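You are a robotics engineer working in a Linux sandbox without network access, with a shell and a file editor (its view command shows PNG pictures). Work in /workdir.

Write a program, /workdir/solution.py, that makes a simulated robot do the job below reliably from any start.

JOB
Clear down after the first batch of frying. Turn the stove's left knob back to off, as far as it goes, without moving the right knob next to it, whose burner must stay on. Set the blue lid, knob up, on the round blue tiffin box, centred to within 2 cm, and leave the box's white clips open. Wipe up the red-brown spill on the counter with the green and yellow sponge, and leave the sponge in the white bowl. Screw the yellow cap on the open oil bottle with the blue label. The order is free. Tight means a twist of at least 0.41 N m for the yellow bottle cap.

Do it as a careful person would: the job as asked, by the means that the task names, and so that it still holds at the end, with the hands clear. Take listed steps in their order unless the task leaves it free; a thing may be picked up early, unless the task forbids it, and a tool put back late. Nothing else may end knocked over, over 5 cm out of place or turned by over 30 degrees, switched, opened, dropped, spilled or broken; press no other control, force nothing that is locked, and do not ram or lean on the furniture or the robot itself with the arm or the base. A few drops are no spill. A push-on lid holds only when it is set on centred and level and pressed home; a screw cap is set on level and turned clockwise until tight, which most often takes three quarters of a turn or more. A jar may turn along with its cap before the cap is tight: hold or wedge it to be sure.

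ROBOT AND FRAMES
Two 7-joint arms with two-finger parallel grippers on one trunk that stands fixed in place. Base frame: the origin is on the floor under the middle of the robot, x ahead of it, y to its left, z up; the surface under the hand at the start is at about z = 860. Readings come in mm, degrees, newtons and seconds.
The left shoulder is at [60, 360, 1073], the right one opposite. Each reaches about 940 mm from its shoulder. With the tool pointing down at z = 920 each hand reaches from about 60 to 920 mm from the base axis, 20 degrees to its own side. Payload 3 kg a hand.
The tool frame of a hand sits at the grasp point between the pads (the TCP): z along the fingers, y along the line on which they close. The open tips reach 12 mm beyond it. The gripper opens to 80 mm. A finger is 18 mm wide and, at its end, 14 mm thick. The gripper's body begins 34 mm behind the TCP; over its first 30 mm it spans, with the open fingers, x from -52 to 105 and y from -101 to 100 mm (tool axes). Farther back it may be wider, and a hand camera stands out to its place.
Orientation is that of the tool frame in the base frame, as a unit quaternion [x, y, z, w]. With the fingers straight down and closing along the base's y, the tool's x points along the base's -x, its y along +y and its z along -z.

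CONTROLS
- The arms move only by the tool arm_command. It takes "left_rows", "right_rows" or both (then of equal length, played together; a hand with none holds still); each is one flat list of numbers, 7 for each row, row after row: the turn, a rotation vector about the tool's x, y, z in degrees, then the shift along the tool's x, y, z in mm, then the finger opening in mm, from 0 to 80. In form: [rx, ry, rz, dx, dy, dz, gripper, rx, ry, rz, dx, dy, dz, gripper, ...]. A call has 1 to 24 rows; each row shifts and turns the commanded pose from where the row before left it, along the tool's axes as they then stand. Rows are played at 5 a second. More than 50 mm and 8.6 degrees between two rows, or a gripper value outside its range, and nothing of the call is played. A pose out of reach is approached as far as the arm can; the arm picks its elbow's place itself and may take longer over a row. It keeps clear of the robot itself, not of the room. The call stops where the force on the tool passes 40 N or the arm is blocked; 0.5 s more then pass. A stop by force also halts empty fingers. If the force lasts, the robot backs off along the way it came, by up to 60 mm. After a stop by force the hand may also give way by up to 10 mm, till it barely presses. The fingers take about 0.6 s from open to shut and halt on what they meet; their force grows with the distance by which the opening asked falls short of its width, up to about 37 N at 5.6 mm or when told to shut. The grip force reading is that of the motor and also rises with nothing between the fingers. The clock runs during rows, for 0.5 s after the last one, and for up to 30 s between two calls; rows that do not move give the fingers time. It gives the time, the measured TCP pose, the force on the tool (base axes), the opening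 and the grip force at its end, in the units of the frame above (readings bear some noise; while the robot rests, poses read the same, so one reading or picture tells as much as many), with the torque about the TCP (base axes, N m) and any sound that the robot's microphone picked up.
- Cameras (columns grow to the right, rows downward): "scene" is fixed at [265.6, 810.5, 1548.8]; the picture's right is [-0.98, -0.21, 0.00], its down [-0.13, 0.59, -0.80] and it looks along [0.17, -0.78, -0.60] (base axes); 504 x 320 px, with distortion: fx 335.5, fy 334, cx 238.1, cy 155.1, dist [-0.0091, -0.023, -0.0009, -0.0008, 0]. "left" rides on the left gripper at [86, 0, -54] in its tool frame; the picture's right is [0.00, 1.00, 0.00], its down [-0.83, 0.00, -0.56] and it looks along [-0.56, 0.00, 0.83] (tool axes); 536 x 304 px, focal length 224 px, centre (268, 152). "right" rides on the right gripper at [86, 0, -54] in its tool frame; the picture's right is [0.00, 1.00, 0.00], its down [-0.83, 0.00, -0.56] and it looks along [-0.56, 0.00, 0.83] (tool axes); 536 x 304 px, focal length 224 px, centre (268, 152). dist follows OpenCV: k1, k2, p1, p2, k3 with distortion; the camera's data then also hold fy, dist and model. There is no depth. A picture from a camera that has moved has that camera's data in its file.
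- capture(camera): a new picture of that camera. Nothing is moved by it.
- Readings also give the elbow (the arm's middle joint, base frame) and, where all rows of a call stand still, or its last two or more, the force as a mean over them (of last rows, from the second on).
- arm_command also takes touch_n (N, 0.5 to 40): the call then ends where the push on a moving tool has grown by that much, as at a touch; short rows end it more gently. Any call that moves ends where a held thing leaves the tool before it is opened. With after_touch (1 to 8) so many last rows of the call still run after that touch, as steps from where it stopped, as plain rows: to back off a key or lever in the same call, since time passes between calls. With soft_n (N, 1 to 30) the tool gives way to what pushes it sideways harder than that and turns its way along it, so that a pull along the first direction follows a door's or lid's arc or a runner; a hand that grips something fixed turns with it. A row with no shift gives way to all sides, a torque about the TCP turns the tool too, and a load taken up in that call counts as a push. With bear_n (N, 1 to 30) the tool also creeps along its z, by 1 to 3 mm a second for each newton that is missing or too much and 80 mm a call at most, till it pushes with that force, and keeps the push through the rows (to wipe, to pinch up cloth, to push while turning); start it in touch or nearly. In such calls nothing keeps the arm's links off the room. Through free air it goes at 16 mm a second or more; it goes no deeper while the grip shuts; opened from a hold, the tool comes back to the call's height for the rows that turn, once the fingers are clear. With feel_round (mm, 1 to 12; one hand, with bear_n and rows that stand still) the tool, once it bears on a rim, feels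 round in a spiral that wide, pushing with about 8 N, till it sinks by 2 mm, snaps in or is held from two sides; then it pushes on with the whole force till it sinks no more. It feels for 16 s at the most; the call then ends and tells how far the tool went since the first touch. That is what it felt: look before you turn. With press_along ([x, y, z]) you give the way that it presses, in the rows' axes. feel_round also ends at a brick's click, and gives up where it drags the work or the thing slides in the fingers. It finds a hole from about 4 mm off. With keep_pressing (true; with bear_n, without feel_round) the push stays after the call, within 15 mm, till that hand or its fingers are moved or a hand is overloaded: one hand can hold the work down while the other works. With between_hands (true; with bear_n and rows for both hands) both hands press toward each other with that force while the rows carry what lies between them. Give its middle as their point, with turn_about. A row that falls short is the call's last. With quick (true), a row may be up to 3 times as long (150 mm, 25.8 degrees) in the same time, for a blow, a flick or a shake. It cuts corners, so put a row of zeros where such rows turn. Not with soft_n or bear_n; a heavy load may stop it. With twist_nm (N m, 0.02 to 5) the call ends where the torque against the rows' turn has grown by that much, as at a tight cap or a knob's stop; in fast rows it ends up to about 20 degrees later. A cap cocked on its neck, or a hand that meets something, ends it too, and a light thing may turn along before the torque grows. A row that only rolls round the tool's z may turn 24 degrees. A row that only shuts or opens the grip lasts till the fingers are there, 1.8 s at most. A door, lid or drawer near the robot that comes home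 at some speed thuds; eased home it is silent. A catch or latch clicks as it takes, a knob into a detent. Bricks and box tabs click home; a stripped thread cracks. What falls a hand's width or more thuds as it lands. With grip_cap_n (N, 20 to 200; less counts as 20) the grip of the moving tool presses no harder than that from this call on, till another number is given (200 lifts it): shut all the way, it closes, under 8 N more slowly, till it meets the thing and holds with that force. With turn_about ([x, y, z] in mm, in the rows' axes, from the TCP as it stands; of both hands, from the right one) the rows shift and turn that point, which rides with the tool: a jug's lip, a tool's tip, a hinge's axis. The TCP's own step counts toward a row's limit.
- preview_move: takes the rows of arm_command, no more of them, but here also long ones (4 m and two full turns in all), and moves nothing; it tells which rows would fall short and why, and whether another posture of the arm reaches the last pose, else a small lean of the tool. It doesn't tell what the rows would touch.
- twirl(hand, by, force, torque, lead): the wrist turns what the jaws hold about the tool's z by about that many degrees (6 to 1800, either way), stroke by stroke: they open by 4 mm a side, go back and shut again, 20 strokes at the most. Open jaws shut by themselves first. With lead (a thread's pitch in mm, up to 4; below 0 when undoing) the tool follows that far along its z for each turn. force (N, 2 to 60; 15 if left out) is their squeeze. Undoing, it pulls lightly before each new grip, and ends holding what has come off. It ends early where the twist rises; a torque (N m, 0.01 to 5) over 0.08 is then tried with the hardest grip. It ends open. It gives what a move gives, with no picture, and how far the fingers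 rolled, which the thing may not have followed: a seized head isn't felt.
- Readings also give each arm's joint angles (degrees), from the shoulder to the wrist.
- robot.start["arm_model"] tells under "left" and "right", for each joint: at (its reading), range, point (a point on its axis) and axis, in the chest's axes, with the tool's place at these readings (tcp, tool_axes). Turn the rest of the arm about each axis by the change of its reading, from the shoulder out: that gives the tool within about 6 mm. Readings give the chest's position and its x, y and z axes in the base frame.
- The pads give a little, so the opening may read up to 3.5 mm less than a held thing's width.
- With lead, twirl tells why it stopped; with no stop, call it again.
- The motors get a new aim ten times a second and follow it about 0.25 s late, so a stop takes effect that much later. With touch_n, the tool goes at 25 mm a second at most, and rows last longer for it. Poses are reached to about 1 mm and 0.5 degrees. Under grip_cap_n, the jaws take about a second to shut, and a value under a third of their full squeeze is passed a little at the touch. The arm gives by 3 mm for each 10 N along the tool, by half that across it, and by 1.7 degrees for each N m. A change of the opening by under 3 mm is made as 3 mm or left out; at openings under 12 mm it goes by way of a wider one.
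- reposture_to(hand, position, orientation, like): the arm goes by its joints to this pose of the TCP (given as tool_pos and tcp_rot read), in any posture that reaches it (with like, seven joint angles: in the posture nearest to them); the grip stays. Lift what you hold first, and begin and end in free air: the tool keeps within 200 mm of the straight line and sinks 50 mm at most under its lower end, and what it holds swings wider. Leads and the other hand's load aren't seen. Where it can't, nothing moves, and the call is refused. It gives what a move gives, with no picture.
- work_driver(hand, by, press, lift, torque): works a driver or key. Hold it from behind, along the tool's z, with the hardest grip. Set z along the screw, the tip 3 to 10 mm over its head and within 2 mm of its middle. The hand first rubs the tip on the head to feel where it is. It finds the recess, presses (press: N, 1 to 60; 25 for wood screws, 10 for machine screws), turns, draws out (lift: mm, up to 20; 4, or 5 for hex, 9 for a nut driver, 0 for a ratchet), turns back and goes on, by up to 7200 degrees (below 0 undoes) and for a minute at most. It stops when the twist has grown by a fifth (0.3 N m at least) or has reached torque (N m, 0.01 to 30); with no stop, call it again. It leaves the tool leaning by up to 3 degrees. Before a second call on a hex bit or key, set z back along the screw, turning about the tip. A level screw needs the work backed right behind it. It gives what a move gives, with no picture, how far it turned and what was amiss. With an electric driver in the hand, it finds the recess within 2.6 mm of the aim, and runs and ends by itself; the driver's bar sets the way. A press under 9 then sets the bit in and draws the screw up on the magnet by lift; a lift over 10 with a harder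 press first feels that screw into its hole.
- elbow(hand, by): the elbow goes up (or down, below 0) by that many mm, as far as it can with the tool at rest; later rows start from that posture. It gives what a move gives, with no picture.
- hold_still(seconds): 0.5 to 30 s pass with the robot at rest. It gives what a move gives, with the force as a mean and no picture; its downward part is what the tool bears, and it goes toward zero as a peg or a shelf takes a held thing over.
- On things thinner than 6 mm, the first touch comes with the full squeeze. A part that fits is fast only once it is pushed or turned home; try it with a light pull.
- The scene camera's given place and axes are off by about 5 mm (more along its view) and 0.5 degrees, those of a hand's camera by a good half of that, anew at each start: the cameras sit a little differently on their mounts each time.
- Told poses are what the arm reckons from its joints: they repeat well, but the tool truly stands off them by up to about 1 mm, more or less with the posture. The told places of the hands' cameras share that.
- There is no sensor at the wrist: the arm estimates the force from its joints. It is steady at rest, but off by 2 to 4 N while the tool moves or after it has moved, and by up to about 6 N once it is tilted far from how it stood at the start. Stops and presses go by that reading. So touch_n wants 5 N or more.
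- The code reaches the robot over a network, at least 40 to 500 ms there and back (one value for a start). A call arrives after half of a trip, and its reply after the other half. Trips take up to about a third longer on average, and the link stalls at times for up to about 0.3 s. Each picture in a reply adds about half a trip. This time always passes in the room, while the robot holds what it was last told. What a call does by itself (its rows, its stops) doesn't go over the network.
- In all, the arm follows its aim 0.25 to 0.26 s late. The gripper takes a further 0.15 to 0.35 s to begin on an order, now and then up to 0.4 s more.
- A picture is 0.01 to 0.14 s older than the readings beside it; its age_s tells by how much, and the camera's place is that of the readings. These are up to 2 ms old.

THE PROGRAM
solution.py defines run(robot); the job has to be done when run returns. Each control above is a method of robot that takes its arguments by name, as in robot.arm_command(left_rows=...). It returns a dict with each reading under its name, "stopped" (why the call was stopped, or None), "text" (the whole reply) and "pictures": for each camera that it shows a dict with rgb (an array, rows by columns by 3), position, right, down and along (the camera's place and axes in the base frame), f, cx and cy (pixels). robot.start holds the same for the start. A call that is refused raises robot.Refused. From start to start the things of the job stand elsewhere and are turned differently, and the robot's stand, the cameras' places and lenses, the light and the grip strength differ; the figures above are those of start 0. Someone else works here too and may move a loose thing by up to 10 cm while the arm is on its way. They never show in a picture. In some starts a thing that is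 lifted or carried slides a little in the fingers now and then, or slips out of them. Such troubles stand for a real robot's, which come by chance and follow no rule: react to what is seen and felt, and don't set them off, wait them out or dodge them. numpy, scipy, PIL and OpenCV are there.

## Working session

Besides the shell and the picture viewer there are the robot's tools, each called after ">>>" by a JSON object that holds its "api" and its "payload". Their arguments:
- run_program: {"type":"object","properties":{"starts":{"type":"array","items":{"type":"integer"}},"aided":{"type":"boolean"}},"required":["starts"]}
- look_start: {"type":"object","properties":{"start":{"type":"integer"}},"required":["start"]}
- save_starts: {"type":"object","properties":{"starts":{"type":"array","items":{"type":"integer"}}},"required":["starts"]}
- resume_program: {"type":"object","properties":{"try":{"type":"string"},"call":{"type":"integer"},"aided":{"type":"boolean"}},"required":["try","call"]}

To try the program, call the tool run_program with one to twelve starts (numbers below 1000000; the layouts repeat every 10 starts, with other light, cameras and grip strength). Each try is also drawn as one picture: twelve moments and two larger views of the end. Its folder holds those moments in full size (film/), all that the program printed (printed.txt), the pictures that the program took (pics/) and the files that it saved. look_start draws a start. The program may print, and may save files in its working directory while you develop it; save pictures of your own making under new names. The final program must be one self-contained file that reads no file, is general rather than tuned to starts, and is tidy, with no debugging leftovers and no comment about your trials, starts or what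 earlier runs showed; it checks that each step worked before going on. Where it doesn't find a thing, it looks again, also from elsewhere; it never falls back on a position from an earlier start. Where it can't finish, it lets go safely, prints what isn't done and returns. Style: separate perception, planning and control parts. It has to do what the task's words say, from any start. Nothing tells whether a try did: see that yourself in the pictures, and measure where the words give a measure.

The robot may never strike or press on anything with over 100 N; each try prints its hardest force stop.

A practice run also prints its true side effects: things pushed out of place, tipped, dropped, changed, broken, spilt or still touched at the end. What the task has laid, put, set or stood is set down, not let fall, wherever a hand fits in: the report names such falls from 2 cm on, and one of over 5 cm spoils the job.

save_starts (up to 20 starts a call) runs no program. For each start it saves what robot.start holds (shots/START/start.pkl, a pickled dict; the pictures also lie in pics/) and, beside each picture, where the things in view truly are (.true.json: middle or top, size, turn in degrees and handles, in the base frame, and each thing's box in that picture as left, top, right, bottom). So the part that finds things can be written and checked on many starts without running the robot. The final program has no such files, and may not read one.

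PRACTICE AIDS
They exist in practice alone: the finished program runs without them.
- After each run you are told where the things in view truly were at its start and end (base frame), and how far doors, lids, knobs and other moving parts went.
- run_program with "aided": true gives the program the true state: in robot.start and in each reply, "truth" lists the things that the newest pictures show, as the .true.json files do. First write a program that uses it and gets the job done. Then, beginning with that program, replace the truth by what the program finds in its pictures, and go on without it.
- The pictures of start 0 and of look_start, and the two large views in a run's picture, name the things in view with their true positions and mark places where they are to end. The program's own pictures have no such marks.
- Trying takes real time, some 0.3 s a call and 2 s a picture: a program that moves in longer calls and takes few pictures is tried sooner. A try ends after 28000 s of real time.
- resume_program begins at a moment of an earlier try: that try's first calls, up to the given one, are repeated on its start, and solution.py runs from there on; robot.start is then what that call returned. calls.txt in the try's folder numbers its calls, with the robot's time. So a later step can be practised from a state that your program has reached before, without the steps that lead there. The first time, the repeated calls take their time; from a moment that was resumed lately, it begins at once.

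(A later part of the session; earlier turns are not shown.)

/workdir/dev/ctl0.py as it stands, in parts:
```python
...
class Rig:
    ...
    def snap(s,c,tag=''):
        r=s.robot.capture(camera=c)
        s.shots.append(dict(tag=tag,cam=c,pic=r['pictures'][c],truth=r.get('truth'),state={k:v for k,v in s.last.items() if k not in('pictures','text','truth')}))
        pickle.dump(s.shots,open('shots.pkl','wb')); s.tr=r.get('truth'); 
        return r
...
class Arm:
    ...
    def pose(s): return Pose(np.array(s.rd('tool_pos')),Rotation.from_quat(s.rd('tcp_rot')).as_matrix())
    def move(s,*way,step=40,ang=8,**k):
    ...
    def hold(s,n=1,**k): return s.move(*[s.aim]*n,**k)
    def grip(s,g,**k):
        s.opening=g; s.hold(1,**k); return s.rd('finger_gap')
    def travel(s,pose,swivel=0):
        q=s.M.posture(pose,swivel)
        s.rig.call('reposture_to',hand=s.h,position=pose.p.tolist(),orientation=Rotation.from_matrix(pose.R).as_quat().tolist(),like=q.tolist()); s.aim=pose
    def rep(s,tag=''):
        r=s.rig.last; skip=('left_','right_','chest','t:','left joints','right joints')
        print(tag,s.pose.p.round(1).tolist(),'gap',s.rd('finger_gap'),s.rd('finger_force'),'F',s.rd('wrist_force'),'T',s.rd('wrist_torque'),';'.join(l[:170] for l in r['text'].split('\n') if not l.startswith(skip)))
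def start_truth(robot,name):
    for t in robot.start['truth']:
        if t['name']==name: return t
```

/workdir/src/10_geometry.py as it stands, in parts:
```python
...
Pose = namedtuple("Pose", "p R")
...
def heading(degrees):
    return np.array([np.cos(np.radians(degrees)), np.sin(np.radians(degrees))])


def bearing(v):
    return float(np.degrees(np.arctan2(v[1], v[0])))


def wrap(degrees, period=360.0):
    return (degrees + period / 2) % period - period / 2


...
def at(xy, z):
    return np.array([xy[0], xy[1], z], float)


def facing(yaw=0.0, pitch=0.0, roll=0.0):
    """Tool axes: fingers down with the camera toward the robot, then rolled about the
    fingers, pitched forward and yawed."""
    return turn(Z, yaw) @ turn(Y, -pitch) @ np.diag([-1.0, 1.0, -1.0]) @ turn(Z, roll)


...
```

View /workdir/dev/a.png

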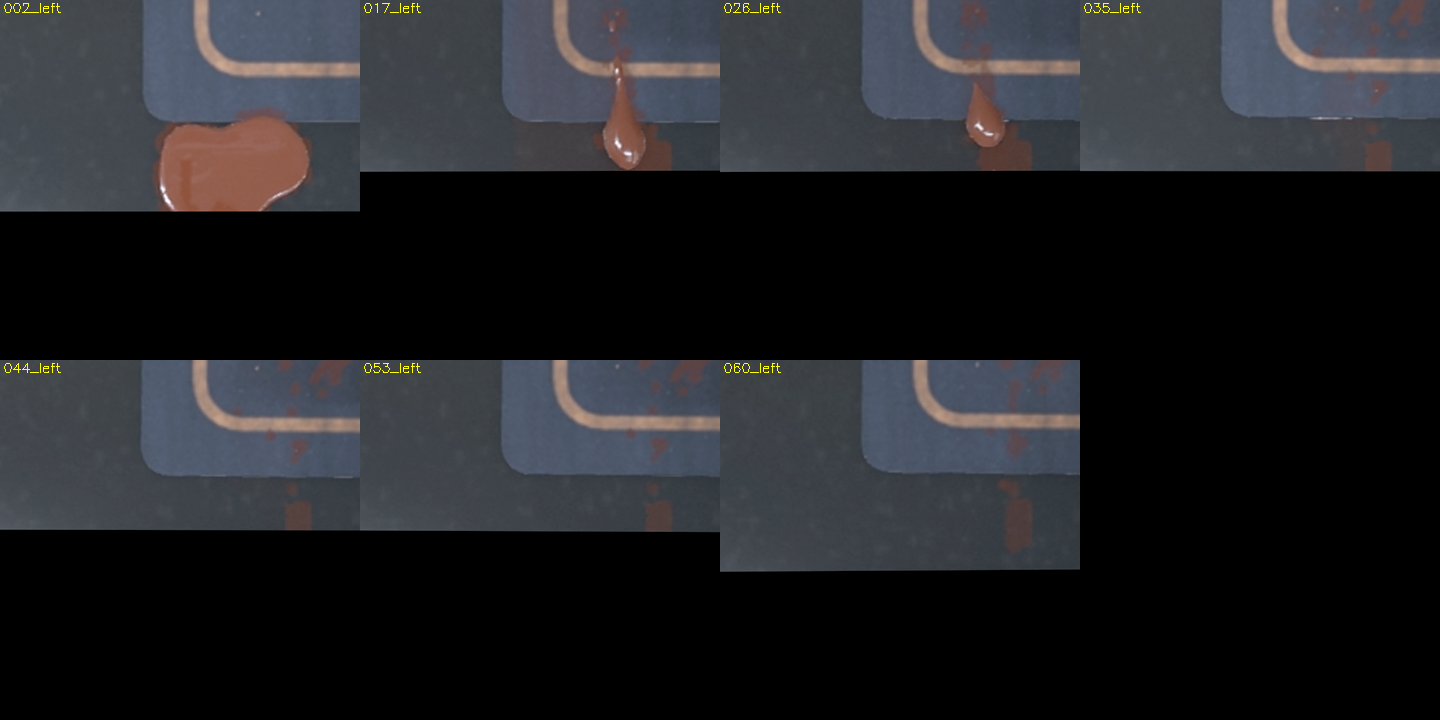

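```bash
cd /workdir && ls && ls src dev runs && cat src/00_head.py src/10_geometry.py src/30_model.py
```

```text
dev
pics
runs
shots
solution.py
src
start0
dev:
a.png
b.png
base.py
ctl0.py
geo.py
hands.png
hold_explore.py
k2.py
kin.py
knob_opt.py
lib.py
m.py
mk.sh
mont.py
scenes0.png
scenes1.png
summ.py
topview.py

runs:
002_start7
003_start0
004_start0
005_start2
006_start6
007_start6
008_start4
009_start0
010_start0
011_start2

src:
00_head.py
10_geometry.py
30_model.py
"""Clear down after frying: stove knob off, spill wiped, cap screwed on, lid on the tiffin box.

Parts: geometry, perception (pictures -> places), planning (places -> poses that are clear),
control (poses -> robot calls) and the job itself. Units are mm, degrees and newtons.
"""
import itertools
from collections import namedtuple

import cv2
import numpy as np
from scipy import ndimage
from scipy.optimize import least_squares
from scipy.spatial.transform import Rotation

# ======================================================================================
# Geometry
# ======================================================================================

X, Y, Z = np.eye(3)
HANDS = ("left", "right")
Pose = namedtuple("Pose", "p R")


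def unit(v):
    v = np.asarray(v, float)
    return v / np.linalg.norm(v)


def turn(axis, degrees):
    return Rotation.from_rotvec(unit(axis) * np.radians(degrees)).as_matrix()


def heading(degrees):
    return np.array([np.cos(np.radians(degrees)), np.sin(np.radians(degrees))])


def bearing(v):
    return float(np.degrees(np.arctan2(v[1], v[0])))


def wrap(degrees, period=360.0):
    return (degrees + period / 2) % period - period / 2


def distance(a, b):
    return float(np.linalg.norm(np.subtract(a, b)))


def at(xy, z):
    return np.array([xy[0], xy[1], z], float)


def facing(yaw=0.0, pitch=0.0, roll=0.0):
    """Tool axes: fingers down with the camera toward the robot, then rolled about the
    fingers, pitched forward and yawed."""
    return turn(Z, yaw) @ turn(Y, -pitch) @ np.diag([-1.0, 1.0, -1.0]) @ turn(Z, roll)


def shifted(pose, by):
    return Pose(pose.p + by, pose.R)


def backed(pose, by):
    return Pose(pose.p - by * pose.R[:, 2], pose.R)


# ======================================================================================
# Planning: the robot's body and what it has to keep clear of
# ======================================================================================

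def box_points(xs, ys, zs, spacing=14.0):
    """Points on the faces of a box, as balls of no radius."""
    axes = [np.linspace(a, b, 2 + int((b - a) / spacing)) for a, b in (xs, ys, zs)]
    grid = np.stack(np.meshgrid(*axes, indexing="ij"), -1)
    skin = np.ones(grid.shape[:3], bool)
    skin[1:-1, 1:-1, 1:-1] = False
    return np.c_[grid[skin], np.zeros(skin.sum())]


HAND_BODY = np.vstack([
    box_points((-20, 20), (-101, 101), (-100, -34)),
    box_points((-52, -30), (-20, 20), (-84, -44)),
    [[92, 0, -66, 20], [65, 0, -78, 9], [45, 0, -88, 9]],
    [[0, 68, -126, 25], [0, -95, -113, 13], [0, -68, -118, 12]],
    [[32 * np.cos(a), 32 * np.sin(a), -116, 13] for a in np.arange(0, 6.2, 0.52)],
    [[0, 0, -z, 46] for z in (150, 175, 200, 225, 250)],
])


def finger_balls(gap):
    one = [[x, gap / 2 + y, z, 7] for x in (-3, 3) for y, z in ((7, 5), (8, -6), (14, -17), (19, -28))]
    return np.vstack([one, np.multiply(one, [1, -1, 1, 1])])


def placed(balls, pose):
    return np.c_[balls[:, :3] @ pose.R.T + pose.p, balls[:, 3]]


class ArmModel:
    """Forward and inverse kinematics of one arm, and its shape as a set of balls."""

    def __init__(self, start, hand):
        model = start["arm_model"][hand]
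        chest_axes = np.array(start["chest axes"])
        self.rest = np.array(model["at"])
        self.limits = np.array(model["range"])
        self.points = np.array(model["point"]) @ chest_axes + start["chest position"]
        self.axes = np.array([unit(a) for a in np.array(model["axis"]) @ chest_axes])
        self.tool = Pose(np.array(model["tcp"]) @ chest_axes + start["chest position"],
                         Rotation.from_matrix((np.array(model["tool_axes"]) @ chest_axes).T).as_matrix())
        self.shoulder = self.points[0]

    def forward(self, q):
        steps = Rotation.from_rotvec(self.axes * np.radians(q - self.rest)[:, None]).as_matrix()
        R, t = np.eye(3), np.zeros(3)
        points, axes = np.empty((7, 3)), np.empty((7, 3))
        for i, step in enumerate(steps):
            points[i], axes[i] = R @ self.points[i] + t, R @ self.axes[i]
            t = t + R @ (self.points[i] - step @ self.points[i])
            R = R @ step
        return Pose(R @ self.tool.p + t, R @ self.tool.R), points, axes

    def follow(self, pose, q):
        """Joint angles for a pose, reached from q with the third joint kept; None if there are none."""
        q = np.array(q, float)
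        low, high = self.limits[:, 0] + 5, self.limits[:, 1] - 5
        low[3] = 38.0
        last = np.inf
        for i in range(40):
            now, points, axes = self.forward(q)
            miss = np.r_[(pose.p - now.p) / 300, Rotation.from_matrix(pose.R @ now.R.T).as_rotvec()]
            size = np.abs(miss).max()
            if size < 1e-3:
                return q
            if i > 8 and size > 0.98 * last:
                break
            last = size
            J = np.vstack([np.cross(axes, now.p - points).T / 300, axes.T])
            J[:, 2] = 0
            step = J.T @ np.linalg.solve(J @ J.T + 1e-4 * np.eye(6), miss)
            q = np.clip(q + np.degrees(step) * min(1, 0.5 / np.abs(step).max()), low, high)
        return None

    def posture(self, pose, swivel=0.0):
        """Joint angles for a pose with the elbow up; None if it is out of reach that way."""
        reach = pose.p - 200 * pose.R[:, 2] - self.shoulder
        side = np.sign(self.axes[0, 2])
        q = np.array([side * bearing(reach), 10.0, swivel, 110.0, 0.0, 70.0, 0.0])
        for _ in range(2):
            now = self.forward(q)[0]
            tip = Rotation.align_vectors([pose.R[:, 2]], [now.R[:, 2]])[0].as_matrix()
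            roll = bearing((pose.R.T @ tip @ now.R)[:, 0])
            spin = np.sign(self.forward(q)[2][6] @ now.R[:, 2])
            middle = self.limits[6].mean()
            q[6] = middle + wrap(q[6] - spin * roll - middle)
            found = self.follow(pose, q)
            if found is not None:
                return found
            q[[1, 3, 5]] = 40.0, 70.0, 50.0
        return None

    def links(self, q):
        """The balls of the upper arm, forearm and wrist."""
        pose, points, axes = self.forward(q)
        elbow, wrist, across = points[3], points[5], axes[5]
        back = axes[4] * np.sign(axes[4] @ (elbow - wrist))
        balls = [[*(points[1] + t * (points[2] - points[1])), 68] for t in (0.3, 0.55, 0.8)]
        balls += [[*(elbow + t * axes[3]), 62] for t in (-50, 0, 50)]
        balls += [[*(wrist + b * back - s * across), r] for b, s, r in (
            (330, 0, 62), (280, 0, 60), (230, 0, 60), (185, 45, 54), (140, 75, 38), (100, 85, 38), (55, 90, 42),
            (0, 78, 56), (0, 35, 52), (0, -12, 54))]
        balls.append([*((wrist + pose.p - 207 * pose.R[:, 2]) / 2), 48])
        return np.array(balls)

    def body(self, q, gap=80.0):
        return np.vstack([self.links(q), placed(np.vstack([HAND_BODY, finger_balls(gap)]), self.forward(q)[0])])


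def post_clearance(balls, xy, radius, top):
    """Least distance between the balls and an upright cylinder."""
    out = np.hypot(balls[:, 0] - xy[0], balls[:, 1] - xy[1]) - radius
    up = balls[:, 2] - top
    gap = np.where((out > 0) & (up > 0), np.hypot(out, up), np.maximum(out, up))
    return float((gap - balls[:, 3]).min())
```

```bash
cd /workdir && cat dev/ctl0.py dev/mk.sh dev/lib.py dev/geo.py dev/mont.py dev/topview.py; cat solution.py | tail -60
```

```text
import pickle
class Rig:
    def __init__(s,robot):
        s.robot=robot; s.last=robot.start; s.shots=[]
        s.left,s.right=Arm(s,'left'),Arm(s,'right')
    def call(s,name,**k):
        s.last=getattr(s.robot,name)(**k); return s.last
    def snap(s,c,tag=''):
        r=s.robot.capture(camera=c)
        s.shots.append(dict(tag=tag,cam=c,pic=r['pictures'][c],truth=r.get('truth'),state={k:v for k,v in s.last.items() if k not in('pictures','text','truth')}))
        pickle.dump(s.shots,open('shots.pkl','wb')); s.tr=r.get('truth'); 
        return r
    def t(s,name):
        for src in (s.last.get('truth'),getattr(s,'tr',None)):
            for t in src or []:
                if t['name']==name: return t
class Arm:
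    def __init__(s,rig,h):
        s.rig,s.h=rig,h; s.M=ArmModel(rig.robot.start,h); s.aim=s.pose; s.opening=min(80.,rig.last[h+'_finger_gap'])
    def rd(s,n): return s.rig.last[s.h+'_'+n]
    @property
    def pose(s): return Pose(np.array(s.rd('tool_pos')),Rotation.from_quat(s.rd('tcp_rot')).as_matrix())
    def move(s,*way,step=40,ang=8,**k):
        rows=[];aims=[]; p,R=s.aim
        for q,Q in way:
            rv=Rotation.from_matrix(R.T@Q).as_rotvec()
            n=max(1,int(np.ceil(max(distance(q,p)/step,np.degrees(np.linalg.norm(rv))/ang))))
            d=(q-p)/n
            for i in range(n):
                rows.append([*np.degrees(rv/n),*(R.T@d),s.opening]); R=R@Rotation.from_rotvec(rv/n).as_matrix(); p=p+d; aims.append(Pose(p,R))
        for i in range(0,len(rows),24):
            r=s.rig.call('arm_command',**{s.h+'_rows':[float(v) for r in rows[i:i+24] for v in r]},**k)
            s.aim=aims[min(i+24,len(rows))-1]
            if r['stopped'] or 'out of reach' in r['text']: s.aim=s.pose; break
        if 'bear_n' in k or 'soft_n' in k: s.aim=s.pose
        if distance(s.aim.p,s.pose.p)>5: s.rep('OFF'); s.aim=s.pose
        return r
    def hold(s,n=1,**k): return s.move(*[s.aim]*n,**k)
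    def grip(s,g,**k):
        s.opening=g; s.hold(1,**k); return s.rd('finger_gap')
    def travel(s,pose,swivel=0):
        q=s.M.posture(pose,swivel)
        s.rig.call('reposture_to',hand=s.h,position=pose.p.tolist(),orientation=Rotation.from_matrix(pose.R).as_quat().tolist(),like=q.tolist()); s.aim=pose
    def rep(s,tag=''):
        r=s.rig.last; skip=('left_','right_','chest','t:','left joints','right joints')
        print(tag,s.pose.p.round(1).tolist(),'gap',s.rd('finger_gap'),s.rd('finger_force'),'F',s.rd('wrist_force'),'T',s.rd('wrist_torque'),';'.join(l[:170] for l in r['text'].split('\n') if not l.startswith(skip)))
def start_truth(robot,name):
    for t in robot.start['truth']:
        if t['name']==name: return t
cat src/00_head.py src/10_geometry.py src/30_model.py dev/ctl0.py > solution.py; cat >> solution.py
import pickle,glob,json,time,sys
for f in sorted(glob.glob('/workdir/src/*.py')): exec(compile(open(f).read(),f,'exec'))
def load_start(s): return pickle.load(open(f'/workdir/shots/{s}/start.pkl','rb'))
np.set_printoptions(suppress=True,precision=1,linewidth=200)
import numpy as np, json, cv2
def load(f):
    c=json.load(open(f.replace('.png','.json'))); c={k:(np.array(v) if isinstance(v,list) else v) for k,v in c.items()}
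    c['rgb']=cv2.imread(f)[:,:,::-1].copy(); return c
def ray(c,u,v):
    d=c['right']*(u-c['cx'])/c['f']+c['down']*(v-c['cy'])/c['f']+c['along']; return d/np.linalg.norm(d)
def proj(c,P):
    d=np.asarray(P,float)-c['position']; z=d@c['along']
    return np.stack([c['cx']+c['f']*(d@c['right'])/z,c['cy']+c['f']*(d@c['down'])/z],-1)
def tri(obs):
    A=np.zeros((3,3));b=np.zeros(3)
    for c,u,v in obs:
        d=ray(c,u,v);M=np.eye(3)-np.outer(d,d);A+=M;b+=M@c['position']
    P=np.linalg.solve(A,b); return P,[np.round(proj(c,P)-[u,v],1) for c,u,v in obs]
def ortho(c,o,ex,ey,w,h,s):
    uu,vv=np.meshgrid(np.arange(int(w*s))/s,np.arange(int(h*s))/s)
    P=np.array(o)+uu[...,None]*np.array(ex)+vv[...,None]*np.array(ey)
    m=proj(c,P).astype(np.float32)
    return cv2.remap(c['rgb'],m[...,0],m[...,1],cv2.INTER_CUBIC)
def grid(im,s,x0,y0,dx,dy,step=20):
    im=im.copy(); h,w=im.shape[:2]
    for v in np.arange(-1400,1400,step):
        u=(v-x0)*dx*s
        if 0<=u<w: cv2.line(im,(int(u),0),(int(u),h),(255,255,0),1) if v%100==0 else cv2.line(im,(int(u),0),(int(u),8),(255,255,0),1); cv2.putText(im,str(v),(int(u)-10,20),0,.35,(255,0,0),1)
        u=(v-y0)*dy*s
        if 0<=u<h: cv2.line(im,(0,int(u)),(w,int(u)),(255,255,0),1) if v%100==0 else cv2.line(im,(0,int(u)),(8,int(u)),(255,255,0),1); cv2.putText(im,str(v),(10,int(u)+4),0,.35,(255,0,0),1)
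    return im
import sys,cv2,numpy as np,glob
# usage: mont.py out scale cols files...
out,sc,cols=sys.argv[1],float(sys.argv[2]),int(sys.argv[3])
ims=[]
for f in sys.argv[4:]:
    im=cv2.imread(f); im=cv2.resize(im,None,fx=sc,fy=sc,interpolation=cv2.INTER_CUBIC if sc>1 else cv2.INTER_AREA)
    cv2.putText(im,f.split('/')[-1][:-4],(3,12),0,0.45,(0,255,255),1); ims.append(im)
H=max(i.shape[0] for i in ims);W=max(i.shape[1] for i in ims)
ims=[cv2.copyMakeBorder(i,0,H-i.shape[0],0,W-i.shape[1],0) for i in ims]
while len(ims)%cols: ims.append(np.zeros_like(ims[0]))
cv2.imwrite(out,np.vstack([np.hstack(ims[i:i+cols]) for i in range(0,len(ims),cols)]))
import sys; sys.path.insert(0,'dev')
from geo import *
x,y,w,s=map(float,sys.argv[1:5]); ims=[]
for f in sys.argv[5:]:
    im=ortho(load(f),[x+w/2,y+w/2,860],[0,-1,0],[-1,0,0],w,w,s); im=(255*(im/255.)**.7).astype(np.uint8)[:,:,::-1].copy()
    cv2.putText(im,f.split('/')[-1][:-4],(3,12),0,0.45,(0,255,255),1); ims.append(im)
while len(ims)%4: ims.append(ims[0]*0)
cv2.imwrite('dev/a.png',np.vstack([np.hstack(ims[i:i+4]) for i in range(0,len(ims),4)]))
        pickle.dump(s.shots,open('shots.pkl','wb')); s.tr=r.get('truth'); 
        return r
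    def t(s,name):
        for src in (s.last.get('truth'),getattr(s,'tr',None)):
            for t in src or []:
                if t['name']==name: return t
class Arm:
    def __init__(s,rig,h):
        s.rig,s.h=rig,h; s.M=ArmModel(rig.robot.start,h); s.aim=s.pose; s.opening=min(80.,rig.last[h+'_finger_gap'])
    def rd(s,n): return s.rig.last[s.h+'_'+n]
    @property
    def pose(s): return Pose(np.array(s.rd('tool_pos')),Rotation.from_quat(s.rd('tcp_rot')).as_matrix())
    def move(s,*way,step=40,ang=8,**k):
        rows=[];aims=[]; p,R=s.aim
        for q,Q in way:
            rv=Rotation.from_matrix(R.T@Q).as_rotvec()
            n=max(1,int(np.ceil(max(distance(q,p)/step,np.degrees(np.linalg.norm(rv))/ang))))
            d=(q-p)/n
            for i in range(n):
                rows.append([*np.degrees(rv/n),*(R.T@d),s.opening]); R=R@Rotation.from_rotvec(rv/n).as_matrix(); p=p+d; aims.append(Pose(p,R))
        for i in range(0,len(rows),24):
            r=s.rig.call('arm_command',**{s.h+'_rows':[float(v) for r in rows[i:i+24] for v in r]},**k)
            s.aim=aims[min(i+24,len(rows))-1]
            if r['stopped'] or 'out of reach' in r['text']: s.aim=s.pose; break
        if 'bear_n' in k or 'soft_n' in k: s.aim=s.pose
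        if distance(s.aim.p,s.pose.p)>5: s.rep('OFF'); s.aim=s.pose
        return r
    def hold(s,n=1,**k): return s.move(*[s.aim]*n,**k)
    def grip(s,g,**k):
        s.opening=g; s.hold(1,**k); return s.rd('finger_gap')
    def travel(s,pose,swivel=0):
        q=s.M.posture(pose,swivel)
        s.rig.call('reposture_to',hand=s.h,position=pose.p.tolist(),orientation=Rotation.from_matrix(pose.R).as_quat().tolist(),like=q.tolist()); s.aim=pose
    def rep(s,tag=''):
        r=s.rig.last; skip=('left_','right_','chest','t:','left joints','right joints')
        print(tag,s.pose.p.round(1).tolist(),'gap',s.rd('finger_gap'),s.rd('finger_force'),'F',s.rd('wrist_force'),'T',s.rd('wrist_torque'),';'.join(l[:170] for l in r['text'].split('\n') if not l.startswith(skip)))
def start_truth(robot,name):
    for t in robot.start['truth']:
        if t['name']==name: return t
def run(robot):
    g=Rig(robot); L=g.left; Rr=g.right
    sp=start_truth(robot,'sponge'); c=np.array(sp['corners'])[:,:2]; s=np.array(sp['centre'])
    e=c[1]-c[0]; f=c[2]-c[1]; w=e if np.linalg.norm(e)<np.linalg.norm(f) else f
    yaw=wrap(bearing(w)-90,180)
    R=facing(yaw); spill=np.array([494,100.])
    L.travel(Pose(at(spill+[70,0],1000),facing(0))); g.snap('left')
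    L.move(Pose(at(s,1000),R))
    L.move(Pose(at(s,884),R),step=20,touch_n=10)
    L.grip(36); L.rep('grip')
    L.move(Pose(at(s,930),R),step=15)
    R=facing(0)
    for i,dy in enumerate((0,0,-15,15,0)):
        L.move(Pose(at(spill+[-70,dy],930),R),step=30)
        L.move(Pose(at(spill+[-70,dy],892),R),step=20)
        L.move(Pose(at(spill+[-70,dy],872),R),step=2,touch_n=6); 
        L.hold(4,bear_n=8); L.rep('bear'); z=L.pose.p[2]
        L.move(Pose(at(spill+[60,dy],z),R),step=8,bear_n=8); L.rep('wiped')
        L.move(Pose(at(spill+[60,dy],930),R),Pose(at(spill+[90,0],1000),R),step=25); g.snap('left')
    L.move(Pose(at(s,950),facing(yaw)))
    L.move(Pose(at(s,872),facing(yaw)),step=4,touch_n=6); L.grip(80);L.move(Pose(at(s,1000),facing(yaw)),Pose(at(spill+[70,0],1000),R)); g.snap('left')
```

View /workdir/start0/pics/000_scene.png

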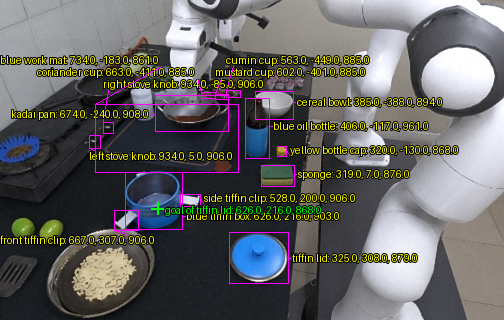

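```bash
cd /workdir && ls runs/011_start2 runs/011_start2/pics runs/003_start0/pics runs/004_start0/pics; cat runs/011_start2/printed.txt | cut -c1-250; python dev/mont.py dev/a.png 1.0 3 runs/011_start2/pics/*left.png
```

```text
runs/003_start0/pics:
000_left.json
000_left.png
000_right.json
000_right.png
000_scene.json
000_scene.png
002_left.json
002_left.png
004_right.json
004_right.png
005_scene.json
005_scene.png
007_left.json
007_left.png
010_left.json
010_left.png
012_left.json
012_left.png
013_scene.json
013_scene.png
014_right.json
014_right.png
019_right.json
019_right.png

runs/004_start0/pics:
000_left.json
000_left.png
000_right.json
000_right.png
000_scene.json
000_scene.png
003_right.json
003_right.png
006_right.json
006_right.png
008_right.json
008_right.png
015_left.json
015_left.png
017_left.json
017_left.png
021_left.json
021_left.png
023_left.json
023_left.png
027_left.json
027_left.png
029_left.json
029_left.png
033_left.json
033_left.png
035_left.json
035_left.png

runs/011_start2:
calls.txt
film
film.png
pics
printed.txt
shots.pkl
solution.py

runs/011_start2/pics:
000_left.json
000_left.png
000_right.json
000_right.png
000_scene.json
000_scene.png
002_left.json
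002_left.png
017_left.json
017_left.png
026_left.json
026_left.png
035_left.json
035_left.png
044_left.json
044_left.png
053_left.json
053_left.png
060_left.json
060_left.png
grip [386.4, 59.2, 884.7] gap 37.6 7.8 F [-1.2, 0.5, 2.8] T [-0.09, -0.25, 0.01] stopped in row 1 (left hand): the held thing left the tool; the commanded pose is now the measured one
bear [424.5, 99.2, 881.0] gap 37.3 8.7 F [0.4, -0.4, 5.1] T [-0.13, 0.0, 0.06] 
wiped [552.3, 98.5, 878.9] gap 37.2 8.9 F [-5.6, 1.4, 7.6] T [-0.35, -0.08, 0.07] 
OFF [585.9, 100.9, 995.4] gap 37.0 7.8 F [-1.0, 1.8, -1.8] T [-0.42, -0.09, 0.07] 
bear [424.6, 100.2, 879.6] gap 37.3 8.8 F [0.1, 1.3, 5.7] T [-0.29, -0.04, 0.0] 
wiped [552.5, 99.3, 878.3] gap 37.2 9.0 F [-4.2, 0.1, 8.6] T [-0.3, 0.12, 0.1] 
bear [424.9, 84.8, 879.2] gap 37.3 8.8 F [-1.8, 0.8, 7.1] T [-0.21, -0.21, 0.12] 
wiped [553.3, 84.1, 878.2] gap 37.2 9.1 F [-2.5, 2.5, 9.1] T [-0.44, 0.22, 0.11] 
bear [425.1, 115.9, 879.4] gap 37.3 9.0 F [-3.2, 1.2, 4.5] T [-0.31, -0.26, 0.21] 
wiped [552.5, 114.1, 878.1] gap 37.2 9.1 F [-5.2, 0.8, 9.6] T [-0.1, -0.11, 0.04] 
bear [425.2, 100.4, 880.3] gap 37.2 9.2 F [-2.7, 1.8, 5.2] T [-0.37, -0.22, 0.21] 
wiped [553.3, 100.4, 878.3] gap 37.2 8.8 F [-5.9, 2.2, 7.0] T [-0.31, -0.18, 0.14] 
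```

View /workdir/dev/a.png

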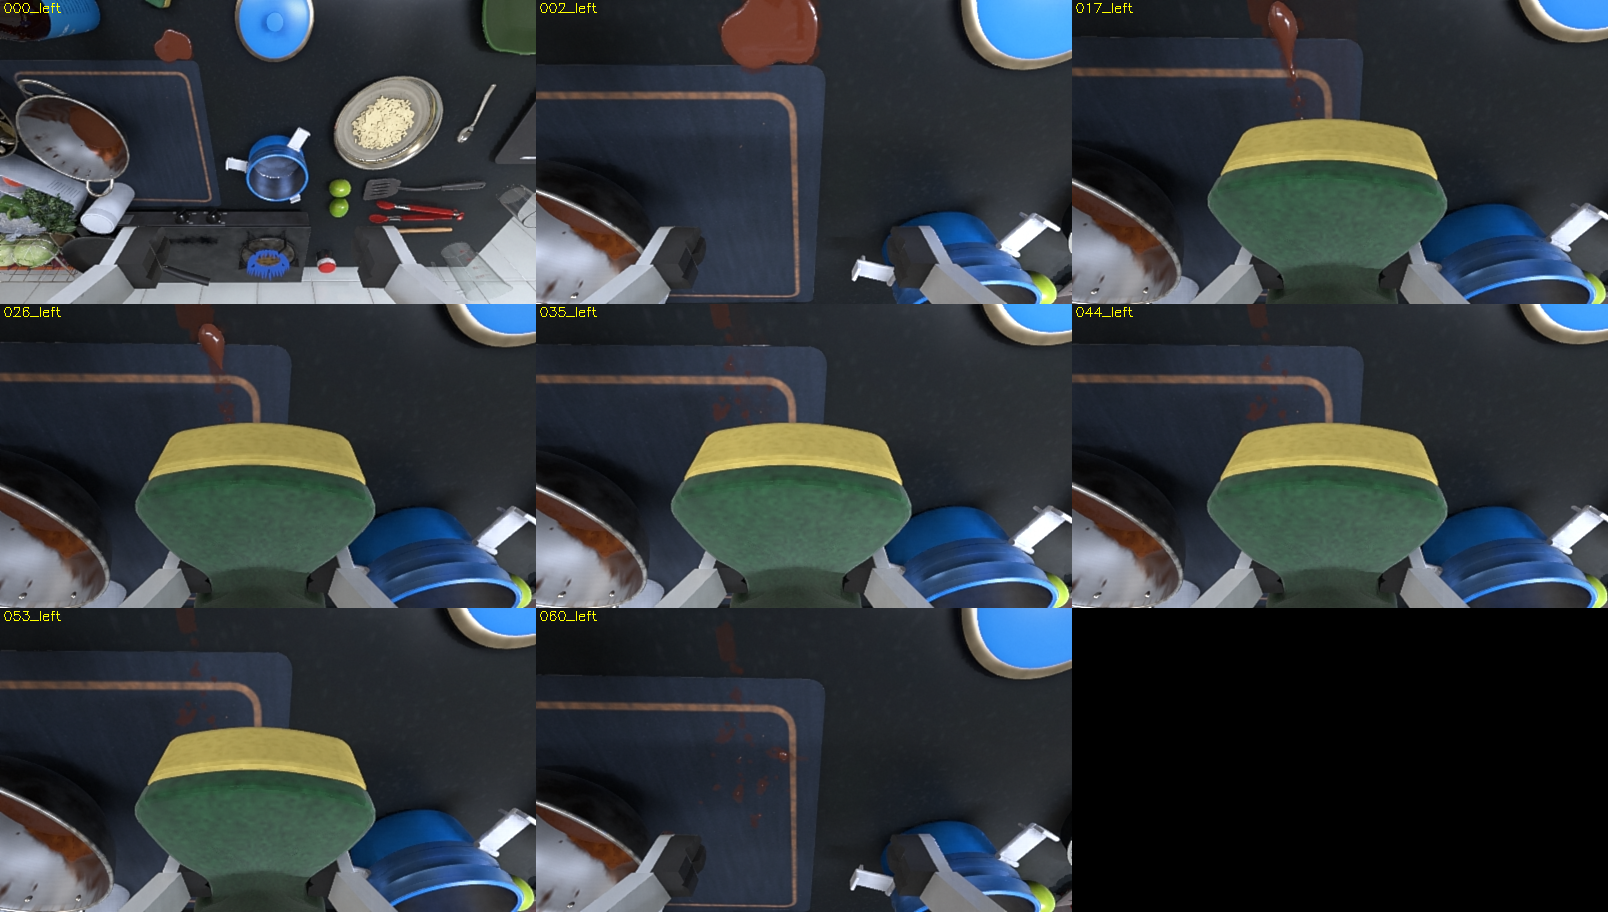

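```bash
cd /workdir && sh dev/mk.sh <<'E'
def run(robot):
    g=Rig(robot); L=g.left; Rr=g.right
    sp=start_truth(robot,'sponge'); c=np.array(sp['corners'])[:,:2]; s=np.array(sp['centre'])
    e=c[1]-c[0]; f=c[2]-c[1]; w=e if np.linalg.norm(e)<np.linalg.norm(f) else f
    yaw=wrap(bearing(w)-90,180)
    R=facing(yaw); spill=np.array([497,100.])
    def look():
        L.move(Pose(at(L.aim.p,960),L.aim.R),Pose(at(spill+[0,-25],1080),L.aim.R),step=35); g.snap('left')
    L.travel(Pose(at(s,1050),R))
    L.move(Pose(at(s,884),R),step=20,touch_n=10)
    L.grip(36); L.rep('grip')
    L.move(Pose(at(s,1100),R),step=25)
    R=facing(-90)
    L.move(Pose(at(spill,1100),R)); look()
    L.move(Pose(at(spill,900),R),step=30)
    L.move(Pose(at(spill,872),R),step=2,touch_n=6); 
    L.hold(12,bear_n=8); L.rep('dab'); look()
    L.move(Pose(at(spill,900),R),step=30)
    L.move(Pose(at(spill,872),R),step=2,touch_n=6); 
    L.hold(3,bear_n=8); z=L.pose.p[2]
    L.move(*[Pose(at(spill+12*heading(a),z),R) for a in range(0,721,45)],bear_n=8); L.rep('rub'); look()
    for i,dy in enumerate((-12,12)):
        L.move(Pose(at(spill+[35,dy],900),R),step=30)
        L.move(Pose(at(spill+[35,dy],872),R),step=2,touch_n=6); 
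        L.hold(3,bear_n=8); z=L.pose.p[2]
        L.move(Pose(at(spill+[-40,dy],z),R),step=5,bear_n=8); L.rep('wiped'); look()
    L.move(Pose(at(s,1080),facing(yaw)),Pose(at(s,900),facing(yaw)))
    L.move(Pose(at(s,872),facing(yaw)),step=3,touch_n=6); L.grip(80);L.move(Pose(at(s,1080),facing(yaw)),Pose(at(spill+[50,0],1080),facing(0))); g.snap('left')
E
```

```text
(no output)
```

>>> {"api": "run_program", "payload": {"starts": [2], "aided": true}}

```text
start 2: the program ran to its end; ended at 91 s after 36 calls; force stops 0; side effects: none; picture: runs/012_start2/film.png
truly, at the start (base frame, mm): left stove knob middle [934.0, 105.0, 906.0], turned to 90.0 degrees (shut 0.0, open 170.0); tiffin lid middle [455.0, 273.0, 879.0], turned -45.0 degrees; blue tiffin box middle [762.0, 283.0, 903.0], turned 23.0 degrees; sponge middle [387.0, 59.0, 876.0]; blue oil bottle middle [436.0, -71.0, 961.0], turned 99.0 degrees; right stove knob middle [934.0, 15.0, 906.0], turned to 90.0 degrees (shut 0.0, open 170.0); mustard cup middle [602.0, -301.0, 885.0], turned -90.0 degrees; kadai pan middle [674.0, -140.0, 908.0], turned -90.0 degrees; spice spoon middle [687.0, -381.0, 907.0], turned -110.0 degrees; back tiffin clip middle [675.0, 331.0, 906.0], turned to 100.0 degrees (shut 0.0, open 100.0); coriander cup middle [663.0, -311.0, 885.0], turned -90.0 degrees; cumin cup middle [562.0, -350.0, 885.0], turned -90.0 degrees; chilli cup middle [624.0, -359.0, 885.0], turned -90.0 degrees; red bottle cap middle [754.0, -534.0, 1017.0], turned -90.0 degrees; round spice box middle [624.0, -359.0, 890.0], turned -90.0 degrees; turmeric cup middle [685.0, -369.0, 885.0], turned -90.0 degrees
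truly, at the end (base frame, mm): left stove knob middle [934.0, 105.0, 906.0], turned to 90.0 degrees (shut 0.0, open 170.0); tiffin lid middle [455.0, 273.0, 879.0], turned -45.0 degrees; blue tiffin box middle [762.0, 283.0, 903.0], turned 23.0 degrees; sponge middle [385.0, 60.0, 876.0]; blue oil bottle middle [436.0, -71.0, 961.0], turned 99.0 degrees; right stove knob middle [934.0, 15.0, 906.0], turned to 90.0 degrees (shut 0.0, open 170.0); front tiffin clip middle [750.0, 184.0, 906.0], turned to 100.0 degrees (shut 0.0, open 100.0); back tiffin clip middle [675.0, 331.0, 906.0], turned to 100.0 degrees (shut 0.0, open 100.0); kadai pan middle [674.0, -140.0, 908.0], turned -90.0 degrees; yellow bottle cap middle [320.0, -30.0, 868.0], turned -90.0 degrees; blue work mat middle [734.0, -83.0, 861.0], turned -90.0 degrees; mustard cup middle [602.0, -301.0, 885.0], turned -90.0 degrees; spice spoon middle [687.0, -381.0, 907.0], turned -110.0 degrees; side tiffin clip middle [851.0, 328.0, 906.0], turned to 100.0 degrees (shut 0.0, open 100.0); coriander cup middle [663.0, -311.0, 885.0], turned -90.0 degrees; cumin cup middle [562.0, -350.0, 885.0], turned -90.0 degrees
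truly, parts that move: left stove knob turns from 0 (shut) to 170 (open) degrees: 90 at the start, 90 to 90 on the way, 90 at the end; right stove knob turns from 0 (shut) to 170 (open) degrees: 90 at the start, 90 to 90 on the way, 90 at the end; back tiffin clip turns from 0 (shut) to 100 (open) degrees: 100 at the start, 100 to 100 on the way, 100 at the end; front tiffin clip turns from 0 (shut) to 100 (open) degrees: 100 at the start, 100 to 100 on the way, 100 at the end; side tiffin clip turns from 0 (shut) to 100 (open) degrees: 100 at the start, 100 to 100 on the way, 100 at the end
grip [387.5, 59.5, 884.9] gap 36.9 10.7 F [-1.5, -0.3, 0.9] T [-0.09, -0.22, 0.1] stopped in row 1 (left hand): the held thing left the tool; the commanded pose is now the measured one
dab [497.8, 99.2, 879.2] gap 37.5 9.5 F [-2.2, 1.8, 7.1] T [-0.34, -0.13, 0.1] 
rub [507.0, 97.4, 876.4] gap 37.3 8.9 F [-4.6, -3.3, 8.3] T [-0.13, 0.04, 0.13] 
wiped [459.4, 87.6, 877.2] gap 37.4 9.0 F [2.8, 1.0, 7.9] T [-0.17, -0.23, 0.15] 
wiped [459.9, 111.6, 877.1] gap 37.5 9.1 F [3.9, 0.7, 8.6] T [-0.29, -0.24, 0.09]
```

```bash
cd /workdir && python dev/mont.py dev/a.png 1.0 3 $(ls runs/012_start2/pics/*left.png | tail -6)
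```

```text
(no output)
```

View /workdir/dev/a.png

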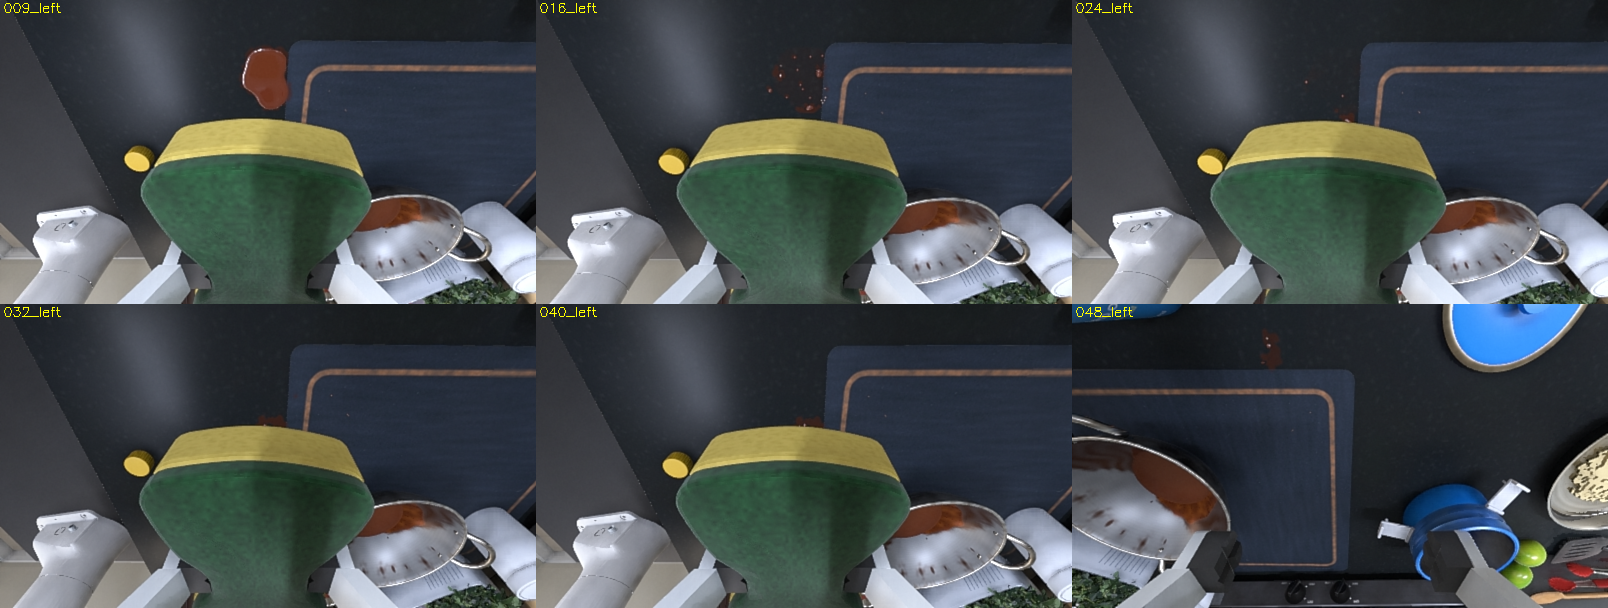

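```bash
cd /workdir && python dev/topview.py 497 100 200 2 runs/012_start2/pics/{009,016,024,032,040,048}_left.png runs/011_start2/pics/{002,060}_left.png; cat runs/012_start2/pics/048_left.json
```

```text
{"position": [461.0, 99.2, 1134.0], "right": [0.0014, 1.0, 0.0053], "down": [0.8292, -0.0042, 0.5591], "along": [0.5591, 0.0036, -0.8292], "f": 224.2, "cx": 268.0, "cy": 152.0, "age_s": 0.063}
```

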